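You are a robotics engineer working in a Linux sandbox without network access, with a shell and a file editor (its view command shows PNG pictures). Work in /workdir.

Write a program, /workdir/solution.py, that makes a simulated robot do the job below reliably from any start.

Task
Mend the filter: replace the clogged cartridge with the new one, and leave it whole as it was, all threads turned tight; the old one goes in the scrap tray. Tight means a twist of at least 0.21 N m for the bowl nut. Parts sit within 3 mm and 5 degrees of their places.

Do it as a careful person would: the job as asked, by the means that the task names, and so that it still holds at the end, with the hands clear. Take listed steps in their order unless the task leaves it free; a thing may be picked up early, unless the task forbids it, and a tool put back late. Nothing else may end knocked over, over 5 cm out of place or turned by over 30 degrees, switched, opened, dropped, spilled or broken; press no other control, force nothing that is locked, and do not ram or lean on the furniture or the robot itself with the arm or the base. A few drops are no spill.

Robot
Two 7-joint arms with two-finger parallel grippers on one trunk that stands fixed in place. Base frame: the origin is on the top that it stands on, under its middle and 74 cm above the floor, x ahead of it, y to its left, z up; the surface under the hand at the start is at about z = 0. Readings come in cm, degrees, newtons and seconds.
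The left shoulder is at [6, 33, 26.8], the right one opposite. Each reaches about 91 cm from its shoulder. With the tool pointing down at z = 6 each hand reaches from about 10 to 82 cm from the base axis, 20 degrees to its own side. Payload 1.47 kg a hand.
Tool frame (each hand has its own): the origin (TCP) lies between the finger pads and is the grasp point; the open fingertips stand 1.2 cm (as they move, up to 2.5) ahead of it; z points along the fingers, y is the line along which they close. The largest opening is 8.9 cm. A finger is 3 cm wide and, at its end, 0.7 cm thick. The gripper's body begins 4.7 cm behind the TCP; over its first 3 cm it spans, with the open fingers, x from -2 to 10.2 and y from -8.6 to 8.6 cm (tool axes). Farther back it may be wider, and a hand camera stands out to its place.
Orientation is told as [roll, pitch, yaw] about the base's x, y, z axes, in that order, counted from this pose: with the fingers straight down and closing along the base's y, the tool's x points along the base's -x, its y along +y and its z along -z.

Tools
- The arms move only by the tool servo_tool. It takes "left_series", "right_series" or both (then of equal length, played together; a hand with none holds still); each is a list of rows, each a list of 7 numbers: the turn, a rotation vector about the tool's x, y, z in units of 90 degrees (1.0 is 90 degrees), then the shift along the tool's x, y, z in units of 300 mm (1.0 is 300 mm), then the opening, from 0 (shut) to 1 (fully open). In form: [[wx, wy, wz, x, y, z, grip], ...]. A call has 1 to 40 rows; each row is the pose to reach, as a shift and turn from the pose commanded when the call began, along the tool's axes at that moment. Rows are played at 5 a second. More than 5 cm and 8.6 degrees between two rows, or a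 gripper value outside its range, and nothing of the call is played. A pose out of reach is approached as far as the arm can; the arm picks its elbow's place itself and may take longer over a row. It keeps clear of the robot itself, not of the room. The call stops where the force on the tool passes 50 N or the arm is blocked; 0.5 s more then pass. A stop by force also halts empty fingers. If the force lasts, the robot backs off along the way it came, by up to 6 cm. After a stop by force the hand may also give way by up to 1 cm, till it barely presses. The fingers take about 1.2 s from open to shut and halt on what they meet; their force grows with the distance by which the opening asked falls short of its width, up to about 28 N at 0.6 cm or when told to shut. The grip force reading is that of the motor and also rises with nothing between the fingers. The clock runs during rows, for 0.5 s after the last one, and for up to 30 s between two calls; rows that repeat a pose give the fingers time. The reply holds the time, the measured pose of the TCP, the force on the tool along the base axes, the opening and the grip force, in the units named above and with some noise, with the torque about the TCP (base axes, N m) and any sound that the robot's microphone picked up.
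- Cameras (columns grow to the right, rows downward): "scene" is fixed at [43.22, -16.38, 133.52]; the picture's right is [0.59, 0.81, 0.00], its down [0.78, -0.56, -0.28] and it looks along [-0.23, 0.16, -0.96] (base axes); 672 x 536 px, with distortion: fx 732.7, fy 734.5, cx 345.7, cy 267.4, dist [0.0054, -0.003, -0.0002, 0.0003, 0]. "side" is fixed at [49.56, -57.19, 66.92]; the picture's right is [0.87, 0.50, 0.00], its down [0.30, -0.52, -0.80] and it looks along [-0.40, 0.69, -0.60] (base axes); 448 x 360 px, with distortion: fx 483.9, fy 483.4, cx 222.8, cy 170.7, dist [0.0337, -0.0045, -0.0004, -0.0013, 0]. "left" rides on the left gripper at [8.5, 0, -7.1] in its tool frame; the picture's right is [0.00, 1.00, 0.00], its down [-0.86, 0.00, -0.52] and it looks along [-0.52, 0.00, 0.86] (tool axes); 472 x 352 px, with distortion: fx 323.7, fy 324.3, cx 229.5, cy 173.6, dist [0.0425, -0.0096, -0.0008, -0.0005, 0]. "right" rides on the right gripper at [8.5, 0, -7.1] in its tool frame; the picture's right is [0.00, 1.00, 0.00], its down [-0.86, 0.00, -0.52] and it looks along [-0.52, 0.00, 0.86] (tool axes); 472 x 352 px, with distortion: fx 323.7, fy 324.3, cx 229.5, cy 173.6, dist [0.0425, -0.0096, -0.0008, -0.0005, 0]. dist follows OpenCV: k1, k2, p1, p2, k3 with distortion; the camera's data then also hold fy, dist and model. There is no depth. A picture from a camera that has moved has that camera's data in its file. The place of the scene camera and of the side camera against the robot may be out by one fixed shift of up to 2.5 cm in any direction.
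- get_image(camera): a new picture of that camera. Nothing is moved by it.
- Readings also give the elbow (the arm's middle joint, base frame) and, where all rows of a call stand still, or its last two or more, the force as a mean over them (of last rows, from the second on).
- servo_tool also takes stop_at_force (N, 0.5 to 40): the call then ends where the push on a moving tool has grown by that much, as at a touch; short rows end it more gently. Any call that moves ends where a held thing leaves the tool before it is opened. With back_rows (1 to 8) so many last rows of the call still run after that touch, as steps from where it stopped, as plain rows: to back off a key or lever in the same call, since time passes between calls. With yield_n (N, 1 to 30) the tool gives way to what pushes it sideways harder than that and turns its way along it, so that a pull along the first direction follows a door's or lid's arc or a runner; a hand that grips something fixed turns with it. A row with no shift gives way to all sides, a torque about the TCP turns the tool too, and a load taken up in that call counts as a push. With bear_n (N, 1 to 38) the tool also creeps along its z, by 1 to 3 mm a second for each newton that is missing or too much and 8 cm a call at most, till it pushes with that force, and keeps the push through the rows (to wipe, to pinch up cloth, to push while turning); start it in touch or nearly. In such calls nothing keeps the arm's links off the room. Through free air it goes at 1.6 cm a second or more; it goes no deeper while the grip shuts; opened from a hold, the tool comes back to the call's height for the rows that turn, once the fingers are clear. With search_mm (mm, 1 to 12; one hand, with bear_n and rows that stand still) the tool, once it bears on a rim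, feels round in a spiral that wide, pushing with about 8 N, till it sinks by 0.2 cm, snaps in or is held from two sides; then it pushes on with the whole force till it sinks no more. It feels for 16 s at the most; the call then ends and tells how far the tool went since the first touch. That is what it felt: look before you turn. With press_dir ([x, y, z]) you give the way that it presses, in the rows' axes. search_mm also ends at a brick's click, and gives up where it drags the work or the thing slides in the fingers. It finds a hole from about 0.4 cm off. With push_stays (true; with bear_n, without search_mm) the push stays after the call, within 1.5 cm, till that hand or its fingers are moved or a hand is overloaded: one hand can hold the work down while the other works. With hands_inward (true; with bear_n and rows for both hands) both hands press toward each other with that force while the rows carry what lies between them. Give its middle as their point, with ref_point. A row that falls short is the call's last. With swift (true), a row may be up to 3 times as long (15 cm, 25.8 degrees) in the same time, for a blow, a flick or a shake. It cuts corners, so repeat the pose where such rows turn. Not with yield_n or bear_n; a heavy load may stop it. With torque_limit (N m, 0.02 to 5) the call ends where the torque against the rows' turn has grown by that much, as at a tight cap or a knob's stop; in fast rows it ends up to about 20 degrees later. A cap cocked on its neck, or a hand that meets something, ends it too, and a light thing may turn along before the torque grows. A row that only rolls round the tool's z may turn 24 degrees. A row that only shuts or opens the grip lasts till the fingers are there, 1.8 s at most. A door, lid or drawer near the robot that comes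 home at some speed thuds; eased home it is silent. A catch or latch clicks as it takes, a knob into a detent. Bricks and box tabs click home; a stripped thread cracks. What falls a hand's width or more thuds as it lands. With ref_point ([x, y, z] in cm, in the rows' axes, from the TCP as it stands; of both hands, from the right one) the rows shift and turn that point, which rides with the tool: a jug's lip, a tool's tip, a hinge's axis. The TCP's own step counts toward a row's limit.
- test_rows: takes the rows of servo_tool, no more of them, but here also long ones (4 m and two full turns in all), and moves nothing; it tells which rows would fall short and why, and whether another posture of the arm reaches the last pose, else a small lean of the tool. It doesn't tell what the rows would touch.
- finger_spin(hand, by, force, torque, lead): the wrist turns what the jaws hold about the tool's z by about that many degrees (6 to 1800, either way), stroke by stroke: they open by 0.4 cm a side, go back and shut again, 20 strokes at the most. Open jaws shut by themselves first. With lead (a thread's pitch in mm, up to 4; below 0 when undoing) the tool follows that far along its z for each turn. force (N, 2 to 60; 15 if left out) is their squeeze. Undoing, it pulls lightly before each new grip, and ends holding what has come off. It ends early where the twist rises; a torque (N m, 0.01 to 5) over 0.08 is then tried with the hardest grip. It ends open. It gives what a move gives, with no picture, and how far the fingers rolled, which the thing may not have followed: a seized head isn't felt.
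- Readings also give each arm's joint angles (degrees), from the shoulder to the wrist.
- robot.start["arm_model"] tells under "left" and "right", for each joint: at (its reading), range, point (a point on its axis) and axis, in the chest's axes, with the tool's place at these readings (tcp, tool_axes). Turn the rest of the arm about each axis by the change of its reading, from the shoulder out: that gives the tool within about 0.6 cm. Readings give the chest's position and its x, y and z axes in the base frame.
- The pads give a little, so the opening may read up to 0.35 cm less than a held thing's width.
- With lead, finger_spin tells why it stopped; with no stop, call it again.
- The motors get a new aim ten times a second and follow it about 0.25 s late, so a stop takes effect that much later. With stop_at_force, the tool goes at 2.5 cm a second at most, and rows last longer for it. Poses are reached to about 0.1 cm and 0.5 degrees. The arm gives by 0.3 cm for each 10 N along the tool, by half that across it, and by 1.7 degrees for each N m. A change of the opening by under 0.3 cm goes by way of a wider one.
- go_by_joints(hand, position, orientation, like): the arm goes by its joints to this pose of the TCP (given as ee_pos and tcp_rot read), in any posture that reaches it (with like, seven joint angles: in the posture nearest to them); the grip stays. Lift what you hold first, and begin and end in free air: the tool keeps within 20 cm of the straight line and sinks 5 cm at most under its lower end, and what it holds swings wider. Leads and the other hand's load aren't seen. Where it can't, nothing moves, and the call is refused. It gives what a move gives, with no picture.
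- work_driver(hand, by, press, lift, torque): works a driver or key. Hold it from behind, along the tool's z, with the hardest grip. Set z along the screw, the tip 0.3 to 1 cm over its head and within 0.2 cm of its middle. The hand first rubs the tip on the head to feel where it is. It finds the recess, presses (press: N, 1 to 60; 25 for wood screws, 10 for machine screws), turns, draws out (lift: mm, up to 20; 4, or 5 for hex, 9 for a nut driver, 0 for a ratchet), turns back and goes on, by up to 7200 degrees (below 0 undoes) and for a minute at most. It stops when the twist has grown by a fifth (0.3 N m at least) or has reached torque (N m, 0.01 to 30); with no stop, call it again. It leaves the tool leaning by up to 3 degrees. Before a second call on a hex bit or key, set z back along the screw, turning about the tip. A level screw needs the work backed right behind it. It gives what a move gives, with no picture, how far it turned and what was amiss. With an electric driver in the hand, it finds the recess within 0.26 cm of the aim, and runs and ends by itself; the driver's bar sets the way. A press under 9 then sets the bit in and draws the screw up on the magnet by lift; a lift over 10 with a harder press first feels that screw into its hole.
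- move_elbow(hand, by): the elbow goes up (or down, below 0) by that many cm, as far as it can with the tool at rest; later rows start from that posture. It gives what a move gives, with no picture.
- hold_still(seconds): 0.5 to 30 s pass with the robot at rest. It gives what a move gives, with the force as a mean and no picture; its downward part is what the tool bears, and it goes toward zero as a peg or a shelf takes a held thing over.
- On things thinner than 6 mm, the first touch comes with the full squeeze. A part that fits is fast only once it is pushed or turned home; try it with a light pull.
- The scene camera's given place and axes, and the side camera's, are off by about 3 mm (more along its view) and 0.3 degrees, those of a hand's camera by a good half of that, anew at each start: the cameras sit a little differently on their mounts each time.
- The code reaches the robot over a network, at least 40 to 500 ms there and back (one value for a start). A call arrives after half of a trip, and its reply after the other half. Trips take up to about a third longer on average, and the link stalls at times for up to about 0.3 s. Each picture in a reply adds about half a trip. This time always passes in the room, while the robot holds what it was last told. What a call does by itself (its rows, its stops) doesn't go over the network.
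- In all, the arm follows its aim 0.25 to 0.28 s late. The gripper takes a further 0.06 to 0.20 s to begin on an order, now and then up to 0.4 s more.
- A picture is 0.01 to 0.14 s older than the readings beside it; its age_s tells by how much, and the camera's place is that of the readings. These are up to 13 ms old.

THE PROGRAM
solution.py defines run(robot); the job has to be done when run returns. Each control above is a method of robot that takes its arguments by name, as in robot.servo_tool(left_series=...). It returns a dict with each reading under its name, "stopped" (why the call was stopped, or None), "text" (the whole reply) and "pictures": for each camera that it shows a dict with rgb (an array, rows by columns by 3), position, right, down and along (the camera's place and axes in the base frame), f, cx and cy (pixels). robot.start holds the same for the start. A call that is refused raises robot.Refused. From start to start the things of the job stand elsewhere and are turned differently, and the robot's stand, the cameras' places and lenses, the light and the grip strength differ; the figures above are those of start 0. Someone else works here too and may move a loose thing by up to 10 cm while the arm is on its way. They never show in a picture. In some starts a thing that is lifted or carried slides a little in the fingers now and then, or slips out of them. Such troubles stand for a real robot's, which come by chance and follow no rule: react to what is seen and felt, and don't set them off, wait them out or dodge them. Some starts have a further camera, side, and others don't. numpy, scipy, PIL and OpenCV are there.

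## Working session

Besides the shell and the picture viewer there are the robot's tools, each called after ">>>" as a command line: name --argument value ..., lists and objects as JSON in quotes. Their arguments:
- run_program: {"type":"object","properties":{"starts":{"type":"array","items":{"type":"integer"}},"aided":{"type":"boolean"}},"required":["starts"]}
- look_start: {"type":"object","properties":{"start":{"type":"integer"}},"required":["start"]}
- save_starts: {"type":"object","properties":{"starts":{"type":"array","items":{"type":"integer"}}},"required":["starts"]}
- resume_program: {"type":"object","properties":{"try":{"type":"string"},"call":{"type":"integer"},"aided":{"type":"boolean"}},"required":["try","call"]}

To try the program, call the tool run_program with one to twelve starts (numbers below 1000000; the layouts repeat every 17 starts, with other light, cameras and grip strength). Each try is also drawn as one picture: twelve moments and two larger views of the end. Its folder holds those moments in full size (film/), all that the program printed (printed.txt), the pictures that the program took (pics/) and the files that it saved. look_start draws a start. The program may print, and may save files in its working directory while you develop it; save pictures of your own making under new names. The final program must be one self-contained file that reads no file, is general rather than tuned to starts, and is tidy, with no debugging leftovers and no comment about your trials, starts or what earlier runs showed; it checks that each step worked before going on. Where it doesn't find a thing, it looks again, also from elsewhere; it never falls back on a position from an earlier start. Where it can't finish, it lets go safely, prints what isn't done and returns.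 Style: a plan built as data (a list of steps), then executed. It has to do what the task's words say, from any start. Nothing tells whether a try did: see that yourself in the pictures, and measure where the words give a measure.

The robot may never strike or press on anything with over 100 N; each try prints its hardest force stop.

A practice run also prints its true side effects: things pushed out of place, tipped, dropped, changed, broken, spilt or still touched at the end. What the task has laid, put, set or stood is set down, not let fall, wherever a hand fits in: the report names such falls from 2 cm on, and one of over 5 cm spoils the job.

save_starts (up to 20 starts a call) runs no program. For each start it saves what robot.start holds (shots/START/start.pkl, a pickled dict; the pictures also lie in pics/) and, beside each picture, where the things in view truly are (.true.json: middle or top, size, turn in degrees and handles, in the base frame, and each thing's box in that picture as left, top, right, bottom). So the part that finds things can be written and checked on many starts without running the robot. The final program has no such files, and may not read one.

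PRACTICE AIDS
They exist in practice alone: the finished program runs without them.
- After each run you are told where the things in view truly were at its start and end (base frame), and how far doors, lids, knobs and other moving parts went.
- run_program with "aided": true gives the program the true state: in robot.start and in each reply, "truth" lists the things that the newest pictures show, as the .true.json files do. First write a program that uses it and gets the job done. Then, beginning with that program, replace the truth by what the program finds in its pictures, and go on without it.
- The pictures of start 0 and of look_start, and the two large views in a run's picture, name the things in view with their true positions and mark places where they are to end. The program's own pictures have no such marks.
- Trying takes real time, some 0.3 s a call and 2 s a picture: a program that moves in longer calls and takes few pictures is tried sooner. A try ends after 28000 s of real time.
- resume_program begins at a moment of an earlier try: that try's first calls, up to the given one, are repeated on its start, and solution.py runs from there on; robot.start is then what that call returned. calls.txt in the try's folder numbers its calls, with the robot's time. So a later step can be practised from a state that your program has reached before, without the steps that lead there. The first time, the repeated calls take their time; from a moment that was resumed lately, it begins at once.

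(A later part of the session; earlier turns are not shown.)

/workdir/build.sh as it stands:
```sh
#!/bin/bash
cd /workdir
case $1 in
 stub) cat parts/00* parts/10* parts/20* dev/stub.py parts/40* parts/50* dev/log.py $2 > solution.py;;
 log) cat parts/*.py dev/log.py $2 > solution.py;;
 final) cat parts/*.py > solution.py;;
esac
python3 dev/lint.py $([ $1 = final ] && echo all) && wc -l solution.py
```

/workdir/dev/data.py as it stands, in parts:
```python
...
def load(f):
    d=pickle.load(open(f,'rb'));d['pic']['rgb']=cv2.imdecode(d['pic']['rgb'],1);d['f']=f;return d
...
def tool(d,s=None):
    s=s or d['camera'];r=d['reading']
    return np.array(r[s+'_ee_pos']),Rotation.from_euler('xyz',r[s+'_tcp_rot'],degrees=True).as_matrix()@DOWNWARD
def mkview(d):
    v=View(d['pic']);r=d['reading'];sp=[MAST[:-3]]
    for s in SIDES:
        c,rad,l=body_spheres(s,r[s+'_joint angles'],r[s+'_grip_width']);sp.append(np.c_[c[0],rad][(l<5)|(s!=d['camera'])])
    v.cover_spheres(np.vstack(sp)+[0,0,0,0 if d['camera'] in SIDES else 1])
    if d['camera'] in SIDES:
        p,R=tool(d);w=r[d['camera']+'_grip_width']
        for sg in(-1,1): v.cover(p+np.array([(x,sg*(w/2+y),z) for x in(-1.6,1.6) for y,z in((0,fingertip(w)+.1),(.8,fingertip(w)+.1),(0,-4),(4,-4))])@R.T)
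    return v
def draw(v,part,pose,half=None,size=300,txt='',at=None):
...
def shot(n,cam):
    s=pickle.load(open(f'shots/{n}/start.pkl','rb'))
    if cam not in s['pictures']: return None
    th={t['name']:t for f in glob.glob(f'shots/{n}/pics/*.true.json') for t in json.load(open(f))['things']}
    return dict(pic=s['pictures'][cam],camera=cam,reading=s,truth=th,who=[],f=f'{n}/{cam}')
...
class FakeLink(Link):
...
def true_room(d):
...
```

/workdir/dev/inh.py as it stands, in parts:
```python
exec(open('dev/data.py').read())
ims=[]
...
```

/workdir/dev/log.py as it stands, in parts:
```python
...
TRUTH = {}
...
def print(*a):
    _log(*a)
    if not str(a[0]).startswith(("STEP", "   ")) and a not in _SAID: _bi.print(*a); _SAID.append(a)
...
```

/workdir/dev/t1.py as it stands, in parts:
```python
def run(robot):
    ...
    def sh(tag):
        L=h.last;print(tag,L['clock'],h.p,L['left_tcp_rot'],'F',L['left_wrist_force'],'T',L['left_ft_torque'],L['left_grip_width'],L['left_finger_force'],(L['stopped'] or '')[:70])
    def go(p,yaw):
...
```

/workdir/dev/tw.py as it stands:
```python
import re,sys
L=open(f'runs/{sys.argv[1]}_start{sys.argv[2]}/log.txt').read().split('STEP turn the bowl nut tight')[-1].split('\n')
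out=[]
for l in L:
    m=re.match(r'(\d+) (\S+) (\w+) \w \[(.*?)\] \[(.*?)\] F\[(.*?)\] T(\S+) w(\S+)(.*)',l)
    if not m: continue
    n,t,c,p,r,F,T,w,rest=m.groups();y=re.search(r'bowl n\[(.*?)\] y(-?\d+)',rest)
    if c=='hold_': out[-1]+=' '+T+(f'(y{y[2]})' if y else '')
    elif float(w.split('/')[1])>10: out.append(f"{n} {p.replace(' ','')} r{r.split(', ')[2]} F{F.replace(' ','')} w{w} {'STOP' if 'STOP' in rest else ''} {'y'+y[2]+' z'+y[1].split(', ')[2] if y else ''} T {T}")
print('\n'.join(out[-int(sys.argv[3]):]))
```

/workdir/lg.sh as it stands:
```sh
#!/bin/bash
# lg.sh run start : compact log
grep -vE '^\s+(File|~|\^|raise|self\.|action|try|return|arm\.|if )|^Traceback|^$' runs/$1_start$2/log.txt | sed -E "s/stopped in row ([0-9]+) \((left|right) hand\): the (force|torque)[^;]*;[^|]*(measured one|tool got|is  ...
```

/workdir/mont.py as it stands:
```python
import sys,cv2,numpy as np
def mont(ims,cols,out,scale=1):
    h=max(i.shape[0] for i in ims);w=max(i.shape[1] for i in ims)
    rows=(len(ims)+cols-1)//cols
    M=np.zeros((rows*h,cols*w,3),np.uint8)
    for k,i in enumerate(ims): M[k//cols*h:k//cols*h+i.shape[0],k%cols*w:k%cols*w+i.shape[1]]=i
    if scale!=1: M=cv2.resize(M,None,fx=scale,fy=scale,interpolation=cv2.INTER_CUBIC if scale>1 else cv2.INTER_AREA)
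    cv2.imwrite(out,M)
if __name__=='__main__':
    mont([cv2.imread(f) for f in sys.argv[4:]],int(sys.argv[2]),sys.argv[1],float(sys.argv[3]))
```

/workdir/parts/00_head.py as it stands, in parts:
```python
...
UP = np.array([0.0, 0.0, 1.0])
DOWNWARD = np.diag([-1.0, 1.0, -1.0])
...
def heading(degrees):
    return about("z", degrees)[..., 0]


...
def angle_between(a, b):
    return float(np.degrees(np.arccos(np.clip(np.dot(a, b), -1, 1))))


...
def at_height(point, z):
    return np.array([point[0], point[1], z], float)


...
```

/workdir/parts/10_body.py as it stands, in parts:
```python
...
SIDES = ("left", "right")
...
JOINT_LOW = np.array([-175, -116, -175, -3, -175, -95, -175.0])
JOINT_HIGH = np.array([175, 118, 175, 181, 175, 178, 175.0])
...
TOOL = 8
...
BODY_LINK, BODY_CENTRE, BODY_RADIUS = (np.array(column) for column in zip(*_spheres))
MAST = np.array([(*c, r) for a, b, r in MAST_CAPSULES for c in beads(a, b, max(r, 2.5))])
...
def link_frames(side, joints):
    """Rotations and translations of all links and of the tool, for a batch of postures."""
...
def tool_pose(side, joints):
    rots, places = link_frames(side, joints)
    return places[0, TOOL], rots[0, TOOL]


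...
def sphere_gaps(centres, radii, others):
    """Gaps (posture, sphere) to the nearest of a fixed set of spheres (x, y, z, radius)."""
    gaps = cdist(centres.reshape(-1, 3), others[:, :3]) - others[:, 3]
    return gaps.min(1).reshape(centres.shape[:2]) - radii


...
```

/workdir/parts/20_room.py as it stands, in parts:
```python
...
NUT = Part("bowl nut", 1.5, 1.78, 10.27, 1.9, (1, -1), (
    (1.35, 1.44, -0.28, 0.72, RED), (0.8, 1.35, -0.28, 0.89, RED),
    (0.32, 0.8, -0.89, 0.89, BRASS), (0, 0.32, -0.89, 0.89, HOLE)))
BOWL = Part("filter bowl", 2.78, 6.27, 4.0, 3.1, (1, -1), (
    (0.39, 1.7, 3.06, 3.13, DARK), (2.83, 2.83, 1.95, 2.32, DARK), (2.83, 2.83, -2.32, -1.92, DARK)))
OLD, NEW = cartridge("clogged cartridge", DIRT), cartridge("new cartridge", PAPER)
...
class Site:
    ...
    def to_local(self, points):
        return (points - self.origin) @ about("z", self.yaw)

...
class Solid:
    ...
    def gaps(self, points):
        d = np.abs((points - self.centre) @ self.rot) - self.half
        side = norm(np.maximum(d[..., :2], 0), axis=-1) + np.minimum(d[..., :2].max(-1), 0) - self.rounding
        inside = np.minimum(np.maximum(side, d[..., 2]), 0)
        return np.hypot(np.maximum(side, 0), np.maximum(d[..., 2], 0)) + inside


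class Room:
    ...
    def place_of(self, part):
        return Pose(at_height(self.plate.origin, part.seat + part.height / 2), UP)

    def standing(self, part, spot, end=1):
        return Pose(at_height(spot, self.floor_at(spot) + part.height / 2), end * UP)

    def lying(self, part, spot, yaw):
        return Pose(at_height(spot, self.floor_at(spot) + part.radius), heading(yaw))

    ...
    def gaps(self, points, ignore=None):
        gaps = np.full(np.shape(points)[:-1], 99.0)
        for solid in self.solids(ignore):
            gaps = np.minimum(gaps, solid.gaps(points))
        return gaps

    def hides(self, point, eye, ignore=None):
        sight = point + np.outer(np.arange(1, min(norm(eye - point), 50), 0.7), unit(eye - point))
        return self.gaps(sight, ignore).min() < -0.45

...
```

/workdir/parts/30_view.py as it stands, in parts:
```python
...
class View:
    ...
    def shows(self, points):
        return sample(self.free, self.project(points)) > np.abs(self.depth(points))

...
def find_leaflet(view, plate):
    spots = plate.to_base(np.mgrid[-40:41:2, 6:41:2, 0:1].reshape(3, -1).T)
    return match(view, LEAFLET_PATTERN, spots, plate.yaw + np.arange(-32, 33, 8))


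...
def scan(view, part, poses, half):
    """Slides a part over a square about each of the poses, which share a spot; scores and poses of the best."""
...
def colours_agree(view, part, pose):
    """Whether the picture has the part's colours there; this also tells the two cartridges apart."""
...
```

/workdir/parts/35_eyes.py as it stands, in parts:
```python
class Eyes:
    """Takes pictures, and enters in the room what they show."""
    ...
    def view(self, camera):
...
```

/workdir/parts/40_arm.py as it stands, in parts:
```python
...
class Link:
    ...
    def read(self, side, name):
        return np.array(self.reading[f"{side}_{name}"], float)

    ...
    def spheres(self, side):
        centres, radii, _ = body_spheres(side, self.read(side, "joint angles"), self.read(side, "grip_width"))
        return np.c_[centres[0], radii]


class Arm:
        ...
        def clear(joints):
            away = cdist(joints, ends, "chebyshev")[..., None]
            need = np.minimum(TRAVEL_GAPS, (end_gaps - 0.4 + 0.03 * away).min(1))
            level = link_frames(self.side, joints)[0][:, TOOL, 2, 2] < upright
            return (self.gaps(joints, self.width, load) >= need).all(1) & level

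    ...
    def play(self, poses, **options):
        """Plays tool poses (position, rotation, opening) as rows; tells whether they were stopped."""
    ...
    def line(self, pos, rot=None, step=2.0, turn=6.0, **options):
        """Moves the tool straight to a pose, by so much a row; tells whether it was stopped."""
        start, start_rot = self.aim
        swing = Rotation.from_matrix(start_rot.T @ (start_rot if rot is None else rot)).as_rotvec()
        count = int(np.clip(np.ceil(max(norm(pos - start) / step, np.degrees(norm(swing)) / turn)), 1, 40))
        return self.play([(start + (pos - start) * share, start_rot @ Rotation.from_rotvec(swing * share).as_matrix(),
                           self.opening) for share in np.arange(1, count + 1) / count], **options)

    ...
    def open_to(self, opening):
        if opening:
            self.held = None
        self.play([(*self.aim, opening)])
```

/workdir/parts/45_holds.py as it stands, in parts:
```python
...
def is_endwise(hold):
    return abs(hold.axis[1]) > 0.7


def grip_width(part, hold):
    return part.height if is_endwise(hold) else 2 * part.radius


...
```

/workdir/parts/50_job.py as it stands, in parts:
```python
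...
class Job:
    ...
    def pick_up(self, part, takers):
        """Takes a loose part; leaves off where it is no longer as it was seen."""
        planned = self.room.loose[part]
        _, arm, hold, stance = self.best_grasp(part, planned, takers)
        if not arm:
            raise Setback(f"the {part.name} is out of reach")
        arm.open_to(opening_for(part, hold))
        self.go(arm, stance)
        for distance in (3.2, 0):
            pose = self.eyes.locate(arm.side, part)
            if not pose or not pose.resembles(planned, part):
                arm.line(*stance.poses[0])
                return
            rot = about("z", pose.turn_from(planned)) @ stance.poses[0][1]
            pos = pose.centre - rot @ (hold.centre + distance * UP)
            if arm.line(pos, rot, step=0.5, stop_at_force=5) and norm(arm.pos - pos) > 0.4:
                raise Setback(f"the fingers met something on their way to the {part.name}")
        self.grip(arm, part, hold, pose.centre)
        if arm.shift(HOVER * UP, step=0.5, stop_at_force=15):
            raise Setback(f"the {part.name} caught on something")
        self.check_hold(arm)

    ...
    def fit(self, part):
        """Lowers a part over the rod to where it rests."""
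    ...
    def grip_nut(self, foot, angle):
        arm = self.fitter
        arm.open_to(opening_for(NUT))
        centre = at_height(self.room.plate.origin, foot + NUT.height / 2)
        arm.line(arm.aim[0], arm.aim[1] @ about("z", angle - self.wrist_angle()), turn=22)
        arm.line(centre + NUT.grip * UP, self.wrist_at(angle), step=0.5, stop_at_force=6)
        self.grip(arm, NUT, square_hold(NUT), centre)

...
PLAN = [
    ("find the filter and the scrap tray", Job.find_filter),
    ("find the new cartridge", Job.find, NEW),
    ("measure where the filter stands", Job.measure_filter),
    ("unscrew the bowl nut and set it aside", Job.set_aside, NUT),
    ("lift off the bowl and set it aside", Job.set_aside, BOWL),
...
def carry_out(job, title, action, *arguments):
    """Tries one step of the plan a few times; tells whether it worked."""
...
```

```bash
cd /workdir; for s in 114 116 118; do echo == $s; python3 dev/tw.py 023 $s 19 | cut -d' ' -f1,3- | sed -E 's/ +/ /g'; done; grep -c search_mm runs/02[23]_*/log.txt | tr '\n' ' '; grep -h REFUSED runs/02[23]_*/log.txt | grep -v 'steps farther' | cut -c1-200 | sort | uniq -c | sort -rn | head -8
```

```text
== 114
451 r-175.0 F1.1,0.2,0.0 w3.01/28.1 T 0.03
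452 r94.7 F-0.3,-3.2,-0.1 w3.01/27.7 y-112 z11.2 T 0.06
456 r-174.9 F0.4,-1.6,0.0 w3.0/27.6 T 0.0
457 r94.8 F-0.3,0.1,0.4 w3.0/27.6 y157 z11.2 T 0.01
461 r-174.9 F0.3,-1.4,-0.4 w3.0/27.7 T -0.02
462 r96.1 F-0.4,-0.8,-0.1 w3.0/27.9 STOP y68 z11.2 T -0.1
466 r156.1 F0.0,-0.6,-1.0 w2.99/27.8 T 0.02
467 r153.7 F-0.5,0.4,2.8 w2.99/27.9 y66 z11.2 T 0.11
468 r150.6 F-0.2,0.8,2.8 w2.99/28.7 y63 z11.2 T 0.11
469 r147.8 F-0.1,2.3,3.8 w2.99/27.8 y60 z11.2 T 0.15
470 r144.7 F1.7,-2.2,0.6 w2.99/28.1 y57 z11.2 T 0.21
471 r141.7 F1.8,-1.3,2.2 w2.99/27.7 y54 z11.2 T 0.17
472 r138.9 F0.8,-4.9,0.7 w2.99/27.7 y52 z11.2 T 0.22
473 r135.9 F0.4,0.7,3.7 w2.99/28.0 y51 z11.2 T 0.21
474 r132.9 F0.2,-2.6,1.8 w2.94/27.8 y50 z11.2 T 0.24
475 r129.5 F-1.6,-1.9,2.7 w2.92/28.0 T 0.16
476 r126.9 F0.0,-2.4,1.9 w2.92/27.9 T 0.34
477 r124.1 F-1.6,-3.8,0.5 w2.92/27.7 y48 z11.2 T 0.28
478 r121.0 F-1.4,-2.4,2.0 w2.92/28.1 y45 z11.2 T 0.37
== 116
389 r74.9 F0.7,-0.3,-0.7 w2.89/27.3 y30 z11.3 T -0.02
393 r-135.2 F1.1,-0.7,-0.1 w2.86/28.0 T -0.05
394 r74.8 F4.0,-0.1,0.6 w2.86/27.7 y-120 z11.2 T 0.05
398 r-135.0 F1.6,-2.2,-0.1 w2.87/28.0 T 0.02
399 r74.7 F0.5,2.4,1.0 w2.87/27.7 y89 z11.2 T -0.05
403 r-135.0 F-0.1,-0.3,0.0 w2.9/28.4 T 0.04
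404 r159.4 F-0.6,0.9,0.2 w2.9/27.5 STOP y24 z11.2 T -0.05
408 r-140.3 F0.4,-3.0,-0.8 w2.87/27.9 T -0.03
409 r-142.9 F0.5,-3.4,-0.6 w2.87/28.5 y22 z11.2 T 0.13
410 r-145.7 F0.2,-3.8,-1.1 w2.87/28.3 y19 z11.2 T 0.15
411 r-148.6 F1.4,-5.9,0.4 w2.87/28.2 y16 z11.2 T 0.15
412 r-151.9 F-1.0,2.4,3.0 w2.87/27.9 y13 z11.2 T 0.18
413 r-154.9 F1.4,-0.8,-1.3 w2.87/27.5 y10 z11.2 T 0.25
414 r-157.8 F-1.3,1.1,2.3 w2.87/27.8 y7 z11.2 T 0.29
415 r-160.7 F-0.5,2.8,0.7 w2.87/28.3 y4 z11.2 T 0.29
416 r-163.5 F-0.1,0.2,-0.2 w2.87/28.4 y2 z11.2 T 0.31
417 r-166.4 F2.2,-2.0,0.3 w2.87/27.7 y-1 z11.2 T 0.21
418 r-169.5 F1.7,0.1,0.8 w2.87/27.9 y-4 z11.2 T 0.34
419 r-172.2 F3.1,-1.0,-0.4 w2.87/27.8 y-6 z11.2 T 0.44
== 118
361 r-135.1 F-0.7,0.2,0.4 w2.91/28.0 T 0.03
362 r75.0 F-1.8,0.7,2.4 w2.91/27.7 y-31 z11.3 T -0.04
366 r-135.2 F0.7,-1.5,-0.5 w2.89/28.2 T 0.02
367 r74.9 F1.1,4.5,-0.1 w2.89/27.9 y179 z11.2 T 0.02
371 r-135.1 F0.9,-2.2,0.5 w2.87/27.7 T 0.01
372 r74.8 F2.8,-0.1,0.2 w2.87/28.1 y29 z11.2 T 0.04
376 r-135.0 F-1.5,1.4,1.5 w2.89/28.2 T 0.03
377 r163.7 F-0.7,0.1,0.3 w2.89/27.8 STOP y-32 z11.2 T -0.08
381 r-135.9 F1.0,-0.9,0.2 w2.84/28.6 T 0.02
382 r-138.9 F1.7,-4.0,-0.1 w2.84/27.1 y-35 z11.2 T 0.16
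383 r-141.7 F0.7,-3.4,-0.4 w2.84/28.2 y-37 z11.2 T 0.11
384 r-144.5 F-0.7,-3.5,0.0 w2.84/27.5 y-40 z11.2 T 0.19
385 r-147.6 F-0.3,-1.9,-0.2 w2.84/28.5 y-43 z11.2 T 0.19
386 r-150.4 F0.9,-2.8,0.5 w2.84/27.7 y-46 z11.2 T 0.2
387 r-153.4 F1.2,-6.2,-0.5 w2.84/27.6 y-49 z11.2 T 0.32
388 r-156.4 F-0.8,-2.3,0.0 w2.84/27.9 y-52 z11.2 T 0.22
389 r-159.4 F-0.8,0.0,1.3 w2.84/28.0 y-54 z11.2 T 0.38
390 r-162.4 F1.0,0.3,0.9 w2.84/28.0 y-57 z11.2 T 0.29
391 r-165.1 F2.0,-1.0,0.7 w2.84/27.6 y-60 z11.2 T 0.44
runs/022_start102/log.txt:0 runs/022_start103/log.txt:0 runs/022_start104/log.txt:0 runs/022_start105/log.txt:0 runs/022_start108/log.txt:1 runs/022_start109/log.txt:0 runs/022_start110/log.txt:0 runs/022_start111/log.txt:0 runs/022_start112/log.txt:0 runs/022_start113/log.txt:0 runs/023_start114/log.txt:0 runs/023_start115/log.txt:0 runs/023_start116/log.txt:0 runs/023_start117/log.txt:0 runs/023_start118/log.txt:1       1 REFUSED go_by_joints was refused: it found no way there; nothing moved [123. -31. -29. 155. 122. -31.   8.] 
      1 REFUSED go_by_joints was refused: it found no way there; nothing moved [107. -27. -16. 150.  94.  -9.  16.] 
      1 REFUSED go_by_joints was refused: it found no way there; nothing moved [ 89. -36. -11. 155.  56.   5.  -4.] 
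      1 REFUSED go_by_joints was refused: it found no way there; nothing moved [ 23. -58.  -9. 158.  76. -15.   0.] 
```

```bash
cd /workdir && cat > dev/sim.py <<'E'
exec(open('dev/data.py').read())
import copy
class Refused(Exception): pass
def ik(side,q,pos,rot):
    q=q.copy()
    for _ in range(12):
        R,P=link_frames(side,np.vstack([q,q+.01*np.eye(7)]));R,P=R[:,TOOL],P[:,TOOL]
        e=np.r_[pos-P[0],20*Rotation.from_matrix(rot@R[0].T).as_rotvec()]
        if norm(e)<.01: break
        J=np.c_[P[1:]-P[0],20*Rotation.from_matrix(R[1:]@R[0].T).as_rotvec()].T*100
        q=np.clip(q+np.clip(J.T@np.linalg.solve(J@J.T+1e-5*np.eye(6),e),-15,15),JOINT_LOW,JOINT_HIGH)
    return q,norm(e)
class Sim:
    Refused=Refused
    def __init__(s,n):
        s.d=shot(n,'scene');s.start=dict(s.d['reading']);s.q={k:np.array(s.start[k+'_joint angles'],float) for k in SIDES};s.w={k:8.9 for k in SIDES};s.f={k:0 for k in SIDES}
        s.next=0;s.log=[];s.worst=np.full(4,99.)
    def rep(s,text=''):
        r=dict(text=text,stopped=None)
        for k in SIDES:
            p,R=tool_pose(k,s.q[k]);r.update({k+'_ee_pos':p,k+'_tcp_rot':Rotation.from_matrix(R@DOWNWARD).as_euler('xyz',degrees=True),k+'_joint angles':s.q[k],k+'_grip_width':s.w[k],k+'_finger_force':s.f[k]})
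        return r
    def hold_still(s,seconds): return s.rep()
    def go_by_joints(s,hand,position,orientation,like): s.q[hand]=np.array(like);return s.rep()
    def servo_tool(s,left_series=None,right_series=None,**o):
        k='left' if left_series else 'right';arm=s.job.arms[k=='right'];p,R=arm.aim;bad=0;last=np.zeros(7)
        for row in map(np.array,left_series or right_series):
            dr=(Rotation.from_rotvec(last[:3]*90,degrees=True).inv()*Rotation.from_rotvec(row[:3]*90,degrees=True)).as_rotvec(degrees=True);dp=norm(row[3:6]-last[3:6])*30;last=row
            assert dp<=5 and (norm(dr)<8.6 or (norm(dr)<24 and norm(dr[:2])<.5 and dp<.1)),(dp,dr)
            s.q[k],e=ik(k,s.q[k],p+R@row[3:6]*30,R@Rotation.from_rotvec(row[:3]*90,degrees=True).as_matrix());bad=e>.3
        if row[6]>0: s.w[k],s.f[k]=row[6]*8.9,0
        elif not s.f[k]: s.w[k],s.f[k]=s.next,28
        return s.rep('out of reach' if bad else '')
_g=Job.grip
def _grip(self,arm,part,hold,c): self.link.robot.next=grip_width(part,hold);self.link.robot.log.append(f'{arm.side[0]}:{angle_between(hold.axis,-UP):.0f}{"y"*int(is_endwise(hold))}');_g(self,arm,part,hold,c)
Job.grip=_grip
Job.unscrew=lambda self,foot:self.grip_nut(foot,-self.spin)
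Eyes.survey=lambda *a:None;Eyes.view=lambda *a:None;Eyes.measure_nut=lambda *a:None
def _loc(s,side,part): s.room.loose[part].rough=False;return s.room.loose[part]
Eyes.locate=_loc;Eyes.on_rod=lambda s,side,part:s.room.place_of(part);Eyes.in_hand=lambda s,side,part,hold:hold
_r=Arm.route
ROUTES=[]
def _route(self,goal):
    t=time.process_time();p=_r(self,goal);t=time.process_time()-t
    if p:
        Q=np.vstack([np.linspace(a,b,20) for a,b in zip(p,p[1:])]);R,P=link_frames(self.side,Q)
        tilt=np.degrees(np.arccos(np.clip(-R[:,TOOL,2,2],-1,1)))
        ROUTES.append((t,len(p),norm(np.diff(P[:,TOOL],axis=0),axis=1).sum()-norm(P[0,TOOL]-P[-1,TOOL]),tilt.max()-max(tilt[0],tilt[-1]),self.side,p))
    else: ROUTES.append((t,0,0,0,self.side,[self.joints,goal]))
    return p
Arm.route=_route
def make(n):
    sim=Sim(n);job=sim.job=Job(sim);tr=true_room(sim.d);room=job.room
    room.plate,room.tray,room.leaflet=tr.plate,tr.tray,tr.leaflet;room.loose=tr.loose;room.loose[NEW].rough=True
    if not room.leaflet: room.leaflet=find_leaflet(mkview(sim.d),room.plate)[1]
    return job
def whole(job,upto=99):
    for st in PLAN[1:upto]:
        if st[1].__name__!='tighten' and not carry_out(job,*st): return False
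    return True
E
cat > dev/t_plan.py <<'E'
exec(open('dev/sim.py').read())
for n in map(int,sys.argv[1:]):
    ROUTES.clear();job=make(n);t=time.process_time();ok=whole(job);A=np.array([r[:4] for r in ROUTES])
    print(n,ok,job.fitter.side,job.spin,' '.join(job.link.robot.log),f'cpu {time.process_time()-t:.0f} routes {len(A)} failed {(A[:,1]==0).sum()} maxcpu {A[:,0].max():.1f} detour',np.sort(A[:,2])[-3:].round(),'tilt',np.sort(A[:,3])[-3:].round(),flush=True)
E
export OMP_NUM_THREADS=1; python3 dev/t_plan.py 0 1 2 3 4 5 6 7 8 > /tmp/a.txt 2>&1 & python3 dev/t_plan.py 9 10 11 12 13 14 15 16 > /tmp/b.txt 2>&1; wait; cat /tmp/a.txt /tmp/b.txt
```

```text
0 True left 75 l:0 l:0 l:0 l:0 l:0 l:0 cpu 8 routes 19 failed 0 maxcpu 0.6 detour [21. 46. 55.] tilt [20. 59. 64.]
1 True left 75 l:0 l:0 l:0 l:0 l:0 l:0 cpu 7 routes 21 failed 0 maxcpu 0.7 detour [ 8. 22. 28.] tilt [15. 23. 23.]
2 True right 75 r:0 r:0 r:0 r:0 r:0 r:0 cpu 4 routes 18 failed 0 maxcpu 0.4 detour [ 7. 14. 14.] tilt [ 4. 12. 19.]
3 True left 75 l:0 l:0 l:0 r:0 l:0 l:0 l:0 cpu 11 routes 22 failed 0 maxcpu 0.7 detour [23. 26. 35.] tilt [20. 20. 21.]
4 True left 75 l:0 l:0 l:0 r:0 l:0 l:0 l:0 cpu 7 routes 23 failed 0 maxcpu 0.4 detour [12. 82. 99.] tilt [20. 71. 89.]
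5 True left 75 l:0 l:0 l:0 l:0 l:0 l:0 cpu 8 routes 18 failed 0 maxcpu 0.7 detour [21. 22. 68.] tilt [23. 48. 50.]
6 True right 75 r:0 r:0 r:0 r:0 r:0 r:0 cpu 6 routes 17 failed 0 maxcpu 0.2 detour [1. 1. 5.] tilt [1. 1. 2.]
7 True right 75 r:0 r:0 r:0 l:0 r:0 r:0 r:0 cpu 6 routes 22 failed 0 maxcpu 0.3 detour [ 7. 24. 31.] tilt [ 8. 20. 34.]
8 True left 75 l:0 l:0 l:0 r:0 l:0 l:0 l:0 cpu 6 routes 23 failed 0 maxcpu 0.1 detour [ 5.  9. 13.] tilt [ 6.  7. 10.]
9 True right 75 r:0 r:0 r:0 r:0 r:0 r:0 cpu 5 routes 18 failed 0 maxcpu 0.2 detour [ 1.  5. 18.] tilt [ 2.  6. 11.]
10 True left 75 l:0 l:0 l:0 l:0 l:0 l:0 cpu 8 routes 20 failed 0 maxcpu 0.6 detour [11. 19. 22.] tilt [20. 23. 23.]
11 True left 75 l:0 l:0 l:0 r:0 l:0 l:0 l:0 cpu 7 routes 25 failed 0 maxcpu 0.2 detour [22. 52. 91.] tilt [20. 57. 86.]
12 True left 45 l:0 l:0 l:0 l:0 l:0 l:0 cpu 11 routes 18 failed 0 maxcpu 0.5 detour [15. 38. 50.] tilt [ 4. 55. 64.]
13 True left 75 l:0 l:0 l:0 l:0 l:0 l:0 cpu 6 routes 19 failed 0 maxcpu 0.6 detour [13. 24. 25.] tilt [20. 21. 23.]
14 True left 75 l:0 l:0 l:0 r:0 l:0 l:0 l:0 cpu 12 routes 22 failed 0 maxcpu 1.8 detour [ 19. 103. 111.] tilt [20. 76. 89.]
15 True left 75 l:0 l:0 l:0 l:0 l:0 l:0 cpu 8 routes 19 failed 0 maxcpu 0.9 detour [10. 11. 32.] tilt [17. 18. 45.]
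16 True left 75 l:0 l:0 l:0 r:0 l:0 l:0 l:0 cpu 13 routes 24 failed 0 maxcpu 0.8 detour [19. 20. 45.] tilt [20. 21. 26.]
```

```bash
cd /workdir && cat > /tmp/t.py <<'E'
exec(open('dev/sim.py').read())
for n in map(int,sys.argv[1:]):
    ROUTES.clear();job=make(n);whole(job)
    for r in ROUTES:
        if r[2]>40:
            print(n,r[4],round(r[2]),round(r[3]))
            for q in r[5]: print('   ',q.round().astype(int).tolist(),tool_pose(r[4],q)[0].round().astype(int).tolist())
E
export OMP_NUM_THREADS=1; python3 /tmp/t.py 0 4 5 > /tmp/a.txt 2>&1 & python3 /tmp/t.py 12 14 > /tmp/b.txt 2>&1; wait; cat /tmp/a.txt /tmp/b.txt
```

```text
0 left 46 59
    [79, 14, 1, 117, 0, 49, 20] [15, -17, 12]
    [109, -25, -43, 142, 87, -12, 5] [36, -7, 29]
    [131, -42, -36, 165, 151, -55, 0] [10, 21, 13]
0 left 55 64
    [131, -43, -36, 165, 151, -55, 0] [10, 21, 13]
    [100, -39, -18, 156, 83, -24, -3] [27, -4, 32]
    [70, -33, 1, 152, 0, 61, 0] [16, 5, 20]
4 right 99 89
    [105, -30, 0, 90, 0, 120, 20] [0, -11, 54]
    [27, -34, -50, 150, 149, -58, 30] [20, -47, 16]
    [29, -31, -54, 152, 148, -51, 30] [20, -47, 13]
4 right 82 71
    [29, -30, -54, 152, 148, -51, 30] [20, -47, 13]
    [36, -4, -36, 125, 22, -12, 5] [68, -38, 43]
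    [41, 13, 4, 118, -1, 48, 30] [42, 2, 13]
5 left 68 50
    [131, 11, -105, 124, 12, 60, 30] [45, 11, 20]
    [34, -22, -35, 119, -7, 30, 18] [61, 36, 46]
    [18, -27, -7, 159, -4, 48, 30] [35, 27, 13]
12 left 50 64
    [138, -34, -43, 159, 150, -52, 0] [10, 17, 12]
    [116, -24, -12, 143, 31, 2, -33] [-3, -18, 39]
    [113, 15, -19, 117, 6, 49, -30] [2, -17, 13]
14 right 103 89
    [105, -30, 0, 90, 0, 120, 20] [0, -11, 54]
    [62, -30, -21, 119, 72, 37, 5] [40, 3, 61]
    [27, -42, -38, 146, 154, -72, -10] [20, -44, 23]
    [27, -33, -48, 156, 149, -52, -10] [20, -44, 13]
14 right 111 76
    [27, -33, -48, 156, 149, -52, -10] [20, -44, 13]
    [28, -28, -47, 127, 92, -47, -7] [37, -72, 40]
    [66, 21, -9, 108, 4, 52, -20] [35, 13, 13]
```

```bash
cd /workdir && cat > dev/t_rec.py <<'E'
exec(open('dev/sim.py').read())
import builtins,collections
said=[]
def print(*a,**k): said.append(' '.join(map(str,a)))
P=builtins.print;tot=collections.Counter();N=int(sys.argv[1])
for n in map(int,sys.argv[2:]):
    rng=np.random.default_rng(n);job0=make(n);whole(job0,6)
    for k,part in((6,NEW),(7,BOWL),(8,NUT)):
        for kind in [0]*N+[-1]*(N*(part!=NEW)):
            job=copy.deepcopy(job0);room=job.room;old=room.loose.pop(part);sim=job.link.robot;sim.log.clear();said.clear()
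            feet=np.vstack([job.link.spheres(s)[:(BODY_LINK<2).sum()] for s in SIDES]+[MAST])
            while 1:
                sp=at_height(room.plate.origin+rng.random()*(old.centre-room.plate.origin)+rng.normal(0,6,3),0)
                ps=room.standing(part,sp,-1) if kind else room.lying(part,sp,rng.random()*360)
                if room.gaps(at_height(ps.centre,3))>part.radius*.9 and sphere_gaps(ps.centre[None,None],0,feet)[0,0]>part.radius: break
            ps.rough=True;room.loose[part]=ps;t=time.process_time()
            ok=carry_out(job,*PLAN[k]);t=time.process_time()-t;tot[part.name[:6],kind,ok]+=1
            if said or len(sim.log)>3-kind or t>25: P(n,part.name,kind,'ok' if ok else 'FAIL',room.plate.to_local(sp)[:2].round(1),f'gap {room.gaps(at_height(ps.centre,3)):.1f} col {sphere_gaps(ps.centre[None,None],0,feet)[0,0]:.1f}',' '.join(sim.log[:7]),f'cpu {t:.0f}',{s.split(': ')[1] for s in said},flush=True)
P(dict(tot))
E
export OMP_NUM_THREADS=1; timeout 550 python3 dev/t_rec.py 2 0 1 2 3 4 5 > /tmp/a.txt 2>&1 & timeout 550 python3 dev/t_rec.py 2 7 9 11 12 14 > /tmp/b.txt 2>&1; wait; cat /tmp/a.txt /tmp/b.txt
```

```text
0 bowl nut 0 FAIL [ 3.9 -3.8] gap -0.4 col 16.4  cpu 1 {'the bowl nut is out of reach.'}
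3 new cartridge 0 FAIL [ -1.4 -13.8] gap -1.0 col 3.4  cpu 2 {'the new cartridge is out of reach.'}
3 new cartridge 0 FAIL [ 6.8 -4.3] gap -1.4 col 2.9  cpu 1 {'the new cartridge is out of reach.'}
3 filter bowl 0 FAIL [-2.2 -7.6] gap -2.6 col 5.6  cpu 1 {'the filter bowl is out of reach.'}
3 bowl nut 0 FAIL [-4.   3.9] gap -0.4 col 14.3  cpu 1 {'the bowl nut is out of reach.'}
4 new cartridge 0 FAIL [ 5.9 -4.3] gap -1.4 col 7.8  cpu 2 {'the new cartridge is out of reach.'}
{('new ca', 0, True): 9, ('filter', 0, True): 11, ('filter', -1, True): 12, ('bowl n', 0, True): 10, ('bowl n', 0, False): 2, ('bowl n', -1, True): 12, ('new ca', 0, False): 3, ('filter', 0, False): 1}
11 bowl nut -1 FAIL [ 4.  -2.9] gap 0.8 col 8.8  cpu 5 {'the bowl nut is out of reach.'}
12 new cartridge 0 ok [11.5  3. ] gap 3.3 col 11.2 l:57 l:0 cpu 54 set()
12 bowl nut -1 ok [ 2.3 10.8] gap 6.4 col 15.8 r:120 l:57 l:0 cpu 28 set()
14 bowl nut 0 FAIL [-4.9 -9.5] gap 0.0 col 7.1  cpu 1 {'the bowl nut is out of reach.'}
14 bowl nut -1 FAIL [ -8.6 -12.3] gap 1.2 col 10.1  cpu 114 {'there is no clear way for the left arm.'}
{('new ca', 0, True): 10, ('filter', 0, True): 10, ('filter', -1, True): 10, ('bowl n', 0, True): 9, ('bowl n', -1, True): 8, ('bowl n', -1, False): 2, ('bowl n', 0, False): 1}
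```

```bash
cd /workdir && cat > dev/drop.py <<'E'

_swing0 = Arm.swing
_DROP = dict(rng=None, left={})
def _swing(self, start, goal):
    _swing0(self, start, goal)
    if _DROP["rng"] is None:
        _DROP["rng"] = rng = np.random.default_rng(int(abs(self.pos.sum()) * 1000 + self.link.reading["clock"] * 10))
        _DROP["left"] = {p: int(rng.integers(1, 4)) for p in (NUT, BOWL, NEW)}; _DROP["left"][OLD] = int(rng.integers(1, 4))
    part, rng = self.held, _DROP["rng"]
    if not part or norm((self.pos - self.room.plate.origin)[:2]) < 1 and rng.random() < .5: return
    _DROP["left"][part] -= 1
    if _DROP["left"][part]: return
    pos, rot = self.aim; ax = heading(rng.random() * 360); v = heading(rng.random() * 360) * .5; a = rng.uniform(2, 7)
    self.held = None
    try: self.play([(pos + v * k + .3 * k * UP, rot @ Rotation.from_rotvec(ax * a * k, degrees=True).as_matrix(), 0 if k < 5 else 8) for k in range(1, 7)])
    except Setback: pass
    self.open_to(8); self.line(pos, rot); self.held = part
    self.open_to(0)
Arm.swing = _swing
_find0 = Job.find
def _find(self, part):
    lost = part in self.room.lost
    _find0(self, part)
    if lost: t = TRUTH[part.name]; print("FOUND", part.name, np.round(self.room.plate.to_local(np.array(t["centre"])), 1), "tilt", t["tilt"], "seen", self.room.loose[part].end if part in self.room.loose else "rod")
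Job.find = _find
_print1 = print
def print(*a): (_log if "slipped" in a[0] or "mended" in a[0] else _print1)(*a)
del PLAN[9]
E
./build.sh log dev/drop.py
```

```text
1820 solution.py
```

>>> run_program --starts '[120,121,122,125,126,129]' --aided true

```text
start 120: the program ran to its end; ended at 845 s after 480 calls; force stops 0; side effects: none; picture: runs/024_start120/film.png
truly, at the start (base frame, cm): new cartridge middle [20.5, 7.3, 2.8], turned 99.0 degrees; filter bowl middle [45.0, 11.0, 7.2], turned -180.0 degrees; bowl nut middle [45.0, 11.0, 11.2], turned -180.0 degrees; clogged cartridge middle [45.0, 11.0, 6.8], turned 180.0 degrees; scrap top [67.0, 10.0, 0.4], turned 180.0 degrees; vacuum filter leaflet middle [57.3, -23.8, 13.3], turned -170.0 degrees
truly, at the end (base frame, cm): new cartridge middle [45.0, 11.0, 6.8], turned -109.0 degrees; filter bowl middle [45.1, 10.9, 7.2], turned 116.0 degrees; bowl nut middle [37.5, 4.0, 0.9], turned 26.0 degrees; clogged cartridge middle [63.9, 9.9, 2.3], turned 90.0 degrees; scrap top [67.0, 10.0, 0.4], turned 180.0 degrees
FOUND new cartridge [23.2  1.9  2. ] tilt 90 seen 0
FOUND filter bowl [ 5.  -9.4  2.8] tilt 90 seen 0
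FOUND bowl nut [7.4 7.1 0.9] tilt 180 seen -1
Trying to set the bowl nut on its thread: there is no clear way for the left arm.
Not done: set the bowl nut on its thread; take the hands clear

start 121: the program ran to its end; ended at 584 s after 342 calls; force stops 0; side effects: none; picture: runs/024_start121/film.png
truly, at the start (base frame, cm): new cartridge middle [22.2, 27.7, 2.8], turned 173.0 degrees; filter bowl middle [16.0, 15.0, 7.2], turned 90.0 degrees; bowl nut middle [16.0, 15.0, 11.2], turned 90.0 degrees; clogged cartridge middle [16.0, 15.0, 6.8], turned 90.0 degrees; scrap top [15.0, -7.0, 0.4], turned 90.0 degrees; scrap tray middle [15.0, -7.0, 1.8], turned 90.0 degrees
truly, at the end (base frame, cm): new cartridge middle [16.0, 14.9, 6.8], turned -121.0 degrees; filter bowl middle [16.0, 15.1, 7.2], turned 49.0 degrees; bowl nut middle [16.0, 15.0, 11.8], turned 174.0 degrees; clogged cartridge middle [14.8, -12.6, 2.4], turned -84.0 degrees; scrap top [14.8, -7.0, 0.4], turned 90.0 degrees; scrap tray middle [14.8, -7.0, 1.8], turned 90.0 degrees
FOUND clogged cartridge [-27.6   1.3   2.4] tilt 90 seen 0
FOUND new cartridge [ 19.6 -15.8   2. ] tilt 90 seen 0
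FOUND filter bowl [-7.5 12.3  3.2] tilt 0 seen 1

start 122: the program ran to its end; ended at 528 s after 257 calls; force stops 0; side effects: none; picture: runs/024_start122/film.png
truly, at the start (base frame, cm): new cartridge middle [37.0, -37.6, 2.8], turned -125.0 degrees; filter bowl middle [19.0, -25.0, 7.2], turned -90.0 degrees; bowl nut middle [19.0, -25.0, 11.2], turned -90.0 degrees; clogged cartridge middle [19.0, -25.0, 6.8], turned -90.0 degrees; scrap top [20.0, -3.0, 0.4], turned -90.0 degrees; scrap tray middle [20.0, -3.0, 1.8], turned -90.0 degrees; vacuum filter leaflet middle [57.5, -21.6, 13.3], turned -79.0 degrees
truly, at the end (base frame, cm): new cartridge middle [37.0, -37.6, 2.8], turned -125.0 degrees; filter bowl middle [32.5, 19.6, 2.8], turned -78.0 degrees; bowl nut middle [29.6, -28.3, 0.9], turned -81.0 degrees; clogged cartridge middle [9.0, -23.2, 1.9], turned -174.0 degrees; scrap top [20.0, -2.2, 0.4], turned -94.0 degrees; scrap tray middle [20.0, -2.2, 1.8], turned -94.0 degrees
FOUND bowl nut [ 3.2 10.6  0.9] tilt 180 seen -1
FOUND filter bowl [-44.7  13.2   2.8] tilt 90 seen 0
FOUND clogged cartridge [ -2. -10.   2.] tilt 90 seen 0
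CRASH ValueError('The truth value of an array with more than one element is ambiguous. Use a.any() or a.all()')

start 125: the program ran to its end; ended at 603 s after 281 calls; force stops 0; side effects: vf old was dropped, not set down; picture: runs/024_start125/film.png
truly, at the start (base frame, cm): new cartridge middle [27.2, 23.1, 2.8], turned 2.0 degrees; filter bowl middle [45.0, 11.0, 7.2], turned -180.0 degrees; bowl nut middle [45.0, 11.0, 11.2], turned -180.0 degrees; clogged cartridge middle [45.0, 11.0, 6.8], turned 180.0 degrees; scrap top [67.0, 10.0, 0.4], turned 180.0 degrees; vacuum filter leaflet middle [36.9, -11.7, 13.3], turned 177.0 degrees
truly, at the end (base frame, cm): new cartridge middle [27.2, 23.1, 2.8], turned 2.0 degrees; filter bowl middle [69.6, 31.0, 2.8], turned -36.0 degrees; bowl nut middle [56.2, 19.8, 0.9], turned -75.0 degrees; clogged cartridge middle [69.0, 13.4, 2.3], turned -70.0 degrees; scrap top [67.0, 10.0, 0.4], turned -180.0 degrees; vacuum filter leaflet middle [36.9, -11.7, 13.3], turned 177.0 degrees
FOUND bowl nut [-11.3  -8.8   0.9] tilt 180 seen -1
FOUND filter bowl [-24.7 -19.9   2.8] tilt 90 seen 0
Trying to put the clogged cartridge in the scrap tray: the clogged cartridge was not found.
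Not done: put the clogged cartridge in the scrap tray; fit the new cartridge; fit the bowl; set the bowl nut on its thread; take the hands clear

start 126: the program ran to its end; ended at 1224 s after 596 calls; force stops 0; side effects: vf new on the floor; picture: runs/024_start126/film.png
truly, at the start (base frame, cm): new cartridge middle [23.3, 31.6, 2.8], turned -26.0 degrees; filter bowl middle [31.1, 25.5, 7.2], turned -135.0 degrees; bowl nut middle [31.1, 25.5, 11.2], turned -135.0 degrees; clogged cartridge middle [31.1, 25.5, 6.8], turned -135.0 degrees; scrap top [47.4, 40.3, 0.4], turned -135.0 degrees; vacuum filter leaflet middle [62.3, 12.7, 13.3], turned -119.0 degrees; scrap tray middle [47.4, 40.3, 1.8], turned -135.0 degrees
truly, at the end (base frame, cm): filter bowl middle [49.0, 12.6, 2.8], turned 151.0 degrees; bowl nut middle [36.8, 4.0, 0.9], turned 116.0 degrees; clogged cartridge middle [47.4, 40.6, 3.2], turned -60.0 degrees; scrap top [47.4, 40.3, 0.4], turned -135.0 degrees
FOUND bowl nut [11.4 19.1  0.9] tilt 180 seen -1
FOUND filter bowl [-3.3 21.8  2.8] tilt 90 seen 0
FOUND clogged cartridge [16.4  9.1  2.8] tilt 0 seen 1
Trying to fit the new cartridge: there is no clear way for the left arm.
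Trying to fit the new cartridge: the left arm fell short.
Trying to fit the new cartridge: the new cartridge was not found.
Not done: fit the new cartridge; fit the bowl; set the bowl nut on its thread; take the hands clear

start 129: the program ran to its end; ended at 826 s after 346 calls; force stops 0; side effects: vf old on the floor; vf old was dropped, not set down; picture: runs/024_start129/film.png
truly, at the start (base frame, cm): new cartridge middle [32.9, 4.0, 2.8], turned 108.0 degrees; filter bowl middle [45.0, 11.0, 7.2], turned 180.0 degrees; bowl nut middle [45.0, 11.0, 11.2], turned 180.0 degrees; clogged cartridge middle [45.0, 11.0, 6.8], turned 180.0 degrees; scrap top [67.0, 10.0, 0.4], turned 180.0 degrees; vacuum filter leaflet middle [56.8, -13.4, 13.3], turned -173.0 degrees
truly, at the end (base frame, cm): new cartridge middle [32.9, 4.0, 2.8], turned 108.0 degrees; filter bowl middle [41.7, 24.1, 3.2], turned -87.0 degrees; bowl nut middle [46.3, 16.9, 0.9], turned -101.0 degrees; scrap top [67.3, 10.0, 0.4], turned 180.0 degrees
FOUND bowl nut [-1.9 -6.5  0.9] tilt 0 seen 1
FOUND filter bowl [  3.2 -13.1   3.2] tilt 180 seen -1
Trying to put the clogged cartridge in the scrap tray: the clogged cartridge was not found.
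Not done: put the clogged cartridge in the scrap tray; fit the new cartridge; fit the bowl; set the bowl nut on its thread; take the hands clear
```

```bash
cd /workdir && tail -8 runs/024_start122/log.txt | cut -c1-160; cat > sl.sh <<'E'
#!/bin/bash
# short log
./lg.sh $1 $2 | sed -E 's/F\[[^]]*\] T[-0-9.]+ //; s/^([0-9]+) [0-9.]+ /\1 /; s/ dq [0-9] / /; s/None image/img/; s/ cpu [0-9.]+$//' | grep -vE '^[0-9]+ img [a-z]+ *$'
E
chmod +x sl.sh; ./sl.sh 024 126 | sed -n '/STEP fit the new/,$p' | grep -E 'new ca|Trying|short|reach' | cut -c1-200 | head -24; echo; ./sl.sh 024 129 | sed -n '/STEP put the cl/,$p' | grep -E 'clogge\[|Trying' | cut -c1-200 | tail -9
```

```text
    def print(*a): (_log if "slipped" in a[0] or "mended" in a[0] else _print1)(*a)
                   ~~~~~~~~~~~~~~~~~~~~~~~~~~~~~~~~~~~~~~~~~~~~~~~~~~~~~~~~~~~~^^^^
  File "solution.py", line 1738, in print
    if not str(a[0]).startswith(("STEP", "   ")) and a not in _SAID: _bi.print(*a); _SAID.append(a)
                                                     ^^^^^^^^^^^^^^
ValueError: The truth value of an array with more than one element is ambiguous. Use a.any() or a.all()

CRASH ValueError('The truth value of an array with more than one element is ambiguous. Use a.any() or a.all()')
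STEP fit the new cartridge
 locate right new car -> [23.3 31.61 2.75][-0. 0. 1.]
 locate right new car -> [23.3 31.64 2.75][-0. 0. 1.]
270 servo r [23.23,31.65,5.55] [0.0,0.0,-75.0] w3.91/28.5 new ca[23.2,31.6,2.8] y-26 t0
271 servo r [23.27,31.62,12.56] [0.0,0.0,-75.0] w3.91/28.4 sf15 new ca[23.3,31.6,9.8] y-26 t0
 in_hand right new car -> [-0.06 0. 2.8 ][ 0. 0. -1.]
273 go_by r [27.32,28.75,19.04] [-0.1,0.1,-78.0] w3.91/27.6 q[68,40,5,67,-3,74,-30] new ca[27.3,28.7,16.2] y-29 t0
274 servo r [27.29,25.76,21.01] [2.1,23.7,-77.8] w8.07/0.0 new ca[4.6,50.9,-13.0] y-180 t106
275 servo r [27.29,25.76,21.0] [2.1,23.7,-77.8] w8.07/0.2 heard: thud new ca[6.6,69.3,-71.5] y101 t79
276 servo r [27.35,28.76,19.17] [-0.1,0.1,-77.9] w8.07/0.1 new ca[6.4,69.1,-72.0] y87 t90
Trying to fit the new cartridge: the new cartridge slipped out of the fingers.
 survey scene [47.39 40.52]y45 [53.95 17.23]y243 (new car [23.79 22.73 2.4 ][ 0.7 0.71 -0.01]r)
 locate right new car -> None
 survey scene [47.39 40.52]y45 [53.95 17.23]y243 new car
 survey side [47.39 40.52]y45 [53.95 17.23]y243 new car
 survey left [47.39 40.52]y45 [53.95 17.23]y243 (new car [ 30.07 -18. 2. ][ 0.51 0.86 -0.04]r)
 locate left new car -> None
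 survey scene [47.39 40.52]y45 [53.95 17.23]y243 new car
 survey side [47.39 40.52]y45 [53.95 17.23]y243 new car
 survey left [47.39 40.52]y45 [53.95 17.23]y243 new car
 survey right [47.39 40.52]y45 [53.95 17.23]y243 new car
 survey scene [47.39 40.52]y45 [53.95 17.23]y243 new car
 survey side [47.39 40.52]y45 [53.95 17.23]y243 new car
 survey right [47.39 40.52]y45 [53.95 17.23]y243 new car

214 servo l [55.32,12.39,21.62] [-3.2,15.9,-130.7] w7.98/0.1 heard: thud filter[41.7,24.1,3.2] y-87 t180 bowl n[46.3,16.9,0.9] y-101 t3 clogge[46.3,38.4,2.0] y-83 t90 scrap[67.3,10.0,0.4] y180 tNone s
215 servo l [55.32,12.4,21.61] [-3.2,15.9,-130.7] w7.98/0.1 heard: thud clogge[41.9,67.9,-71.7] y-112 t84
216 servo l [57.61,10.31,19.92] [6.3,-13.7,-131.4] w7.98/0.1 clogge[43.6,73.7,-72.0] y69 t90
Trying to put the clogged cartridge in the scrap tray: the clogged cartridge slipped out of the fingers.
Trying to put the clogged cartridge in the scrap tray: the clogged cartridge was not found.
Trying to put the clogged cartridge in the scrap tray: the clogged cartridge was not found.
Trying to put the clogged cartridge in the scrap tray: the clogged cartridge was not found.
Trying to put the clogged cartridge in the scrap tray: the clogged cartridge was not found.
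Trying to put the clogged cartridge in the scrap tray: the clogged cartridge was not found.
```

```bash
cd /workdir && sed -i 's/and a not in _SAID: _bi.print(\*a); _SAID.append(a)/and str(a) not in _SAID: _bi.print(*a); _SAID.append(str(a))/' dev/log.py && cat > dev/why.py <<'E'
exec(open('dev/data.py').read())
run,pn,lo,hi=sys.argv[1],sys.argv[2],int(sys.argv[3]),int(sys.argv[4]);part=globals()[pn];ims=[]
for f in sorted(glob.glob(f'runs/{run}/v*.pkl')):
    if not lo<=int(f.split('/v')[-1][:4])<=hi: continue
    d=load(f);room=true_room(d);room.loose.pop(part,None);e=Eyes(FakeLink(d),room);v=e.view(d['camera']);c=np.array(d['truth'][part.name]['centre'])
    if not v.shows(c[None])[0]: continue
    found=scan(v,part,[room.standing(part,c,k) for k in part.ends]+[room.lying(part,c,y) for y in range(0,180*len(part.ends),10)],2.5)
    if not found: continue
    s,g=max(found,key=first);q,p=fit(v,part,g,(.5,.15,4))
    ims.append(draw(v,part,p,size=330,at=c,txt=f'{f.split("/")[-1][:-4]} s{s:.2f} q{q:.2f} end{p.end}\ncol {colours_agree(v,part,p)} hid {room.hides(p.centre,v.origin,part)} gap {room.gaps(p.centre,part):.1f}\n{p.centre-c}'))
    if len(ims)==int((sys.argv+[8])[5]): break
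cv2.imwrite('v/a.png',np.vstack([np.hstack((ims[k:k+4]+[ims[0]*0]*4)[:4]) for k in range(0,len(ims),4)]))
E
./sl.sh 024 125 | sed -n '/STEP put the cl/,$p' | grep -E 'clogge\[|Trying|locate|\]r' | cut -c1-160 | sed -n '5,14p'; python3 dev/why.py 024_start125 OLD 205 300
```

```text
191 servo l [55.22,8.41,21.51] [-21.8,-24.6,-160.0] w8.0/0.0 heard: thud clogge[69.7,13.0,2.6] y-69 t93 scrap[67.0,10.0,0.4] y-180 tNone scrap [67.0,10.0,1.8] y
192 servo l [55.19,8.43,21.5] [-21.9,-24.7,-160.0] w8.0/0.1 clogge[69.0,13.4,2.3] y-70 t90
Trying to put the clogged cartridge in the scrap tray: the clogged cartridge slipped out of the fingers.
Trying to put the clogged cartridge in the scrap tray: the clogged cartridge was not found.
Trying to put the clogged cartridge in the scrap tray: the clogged cartridge was not found.
Trying to put the clogged cartridge in the scrap tray: the clogged cartridge was not found.
Trying to put the clogged cartridge in the scrap tray: the clogged cartridge was not found.
Trying to put the clogged cartridge in the scrap tray: the clogged cartridge was not found.
```

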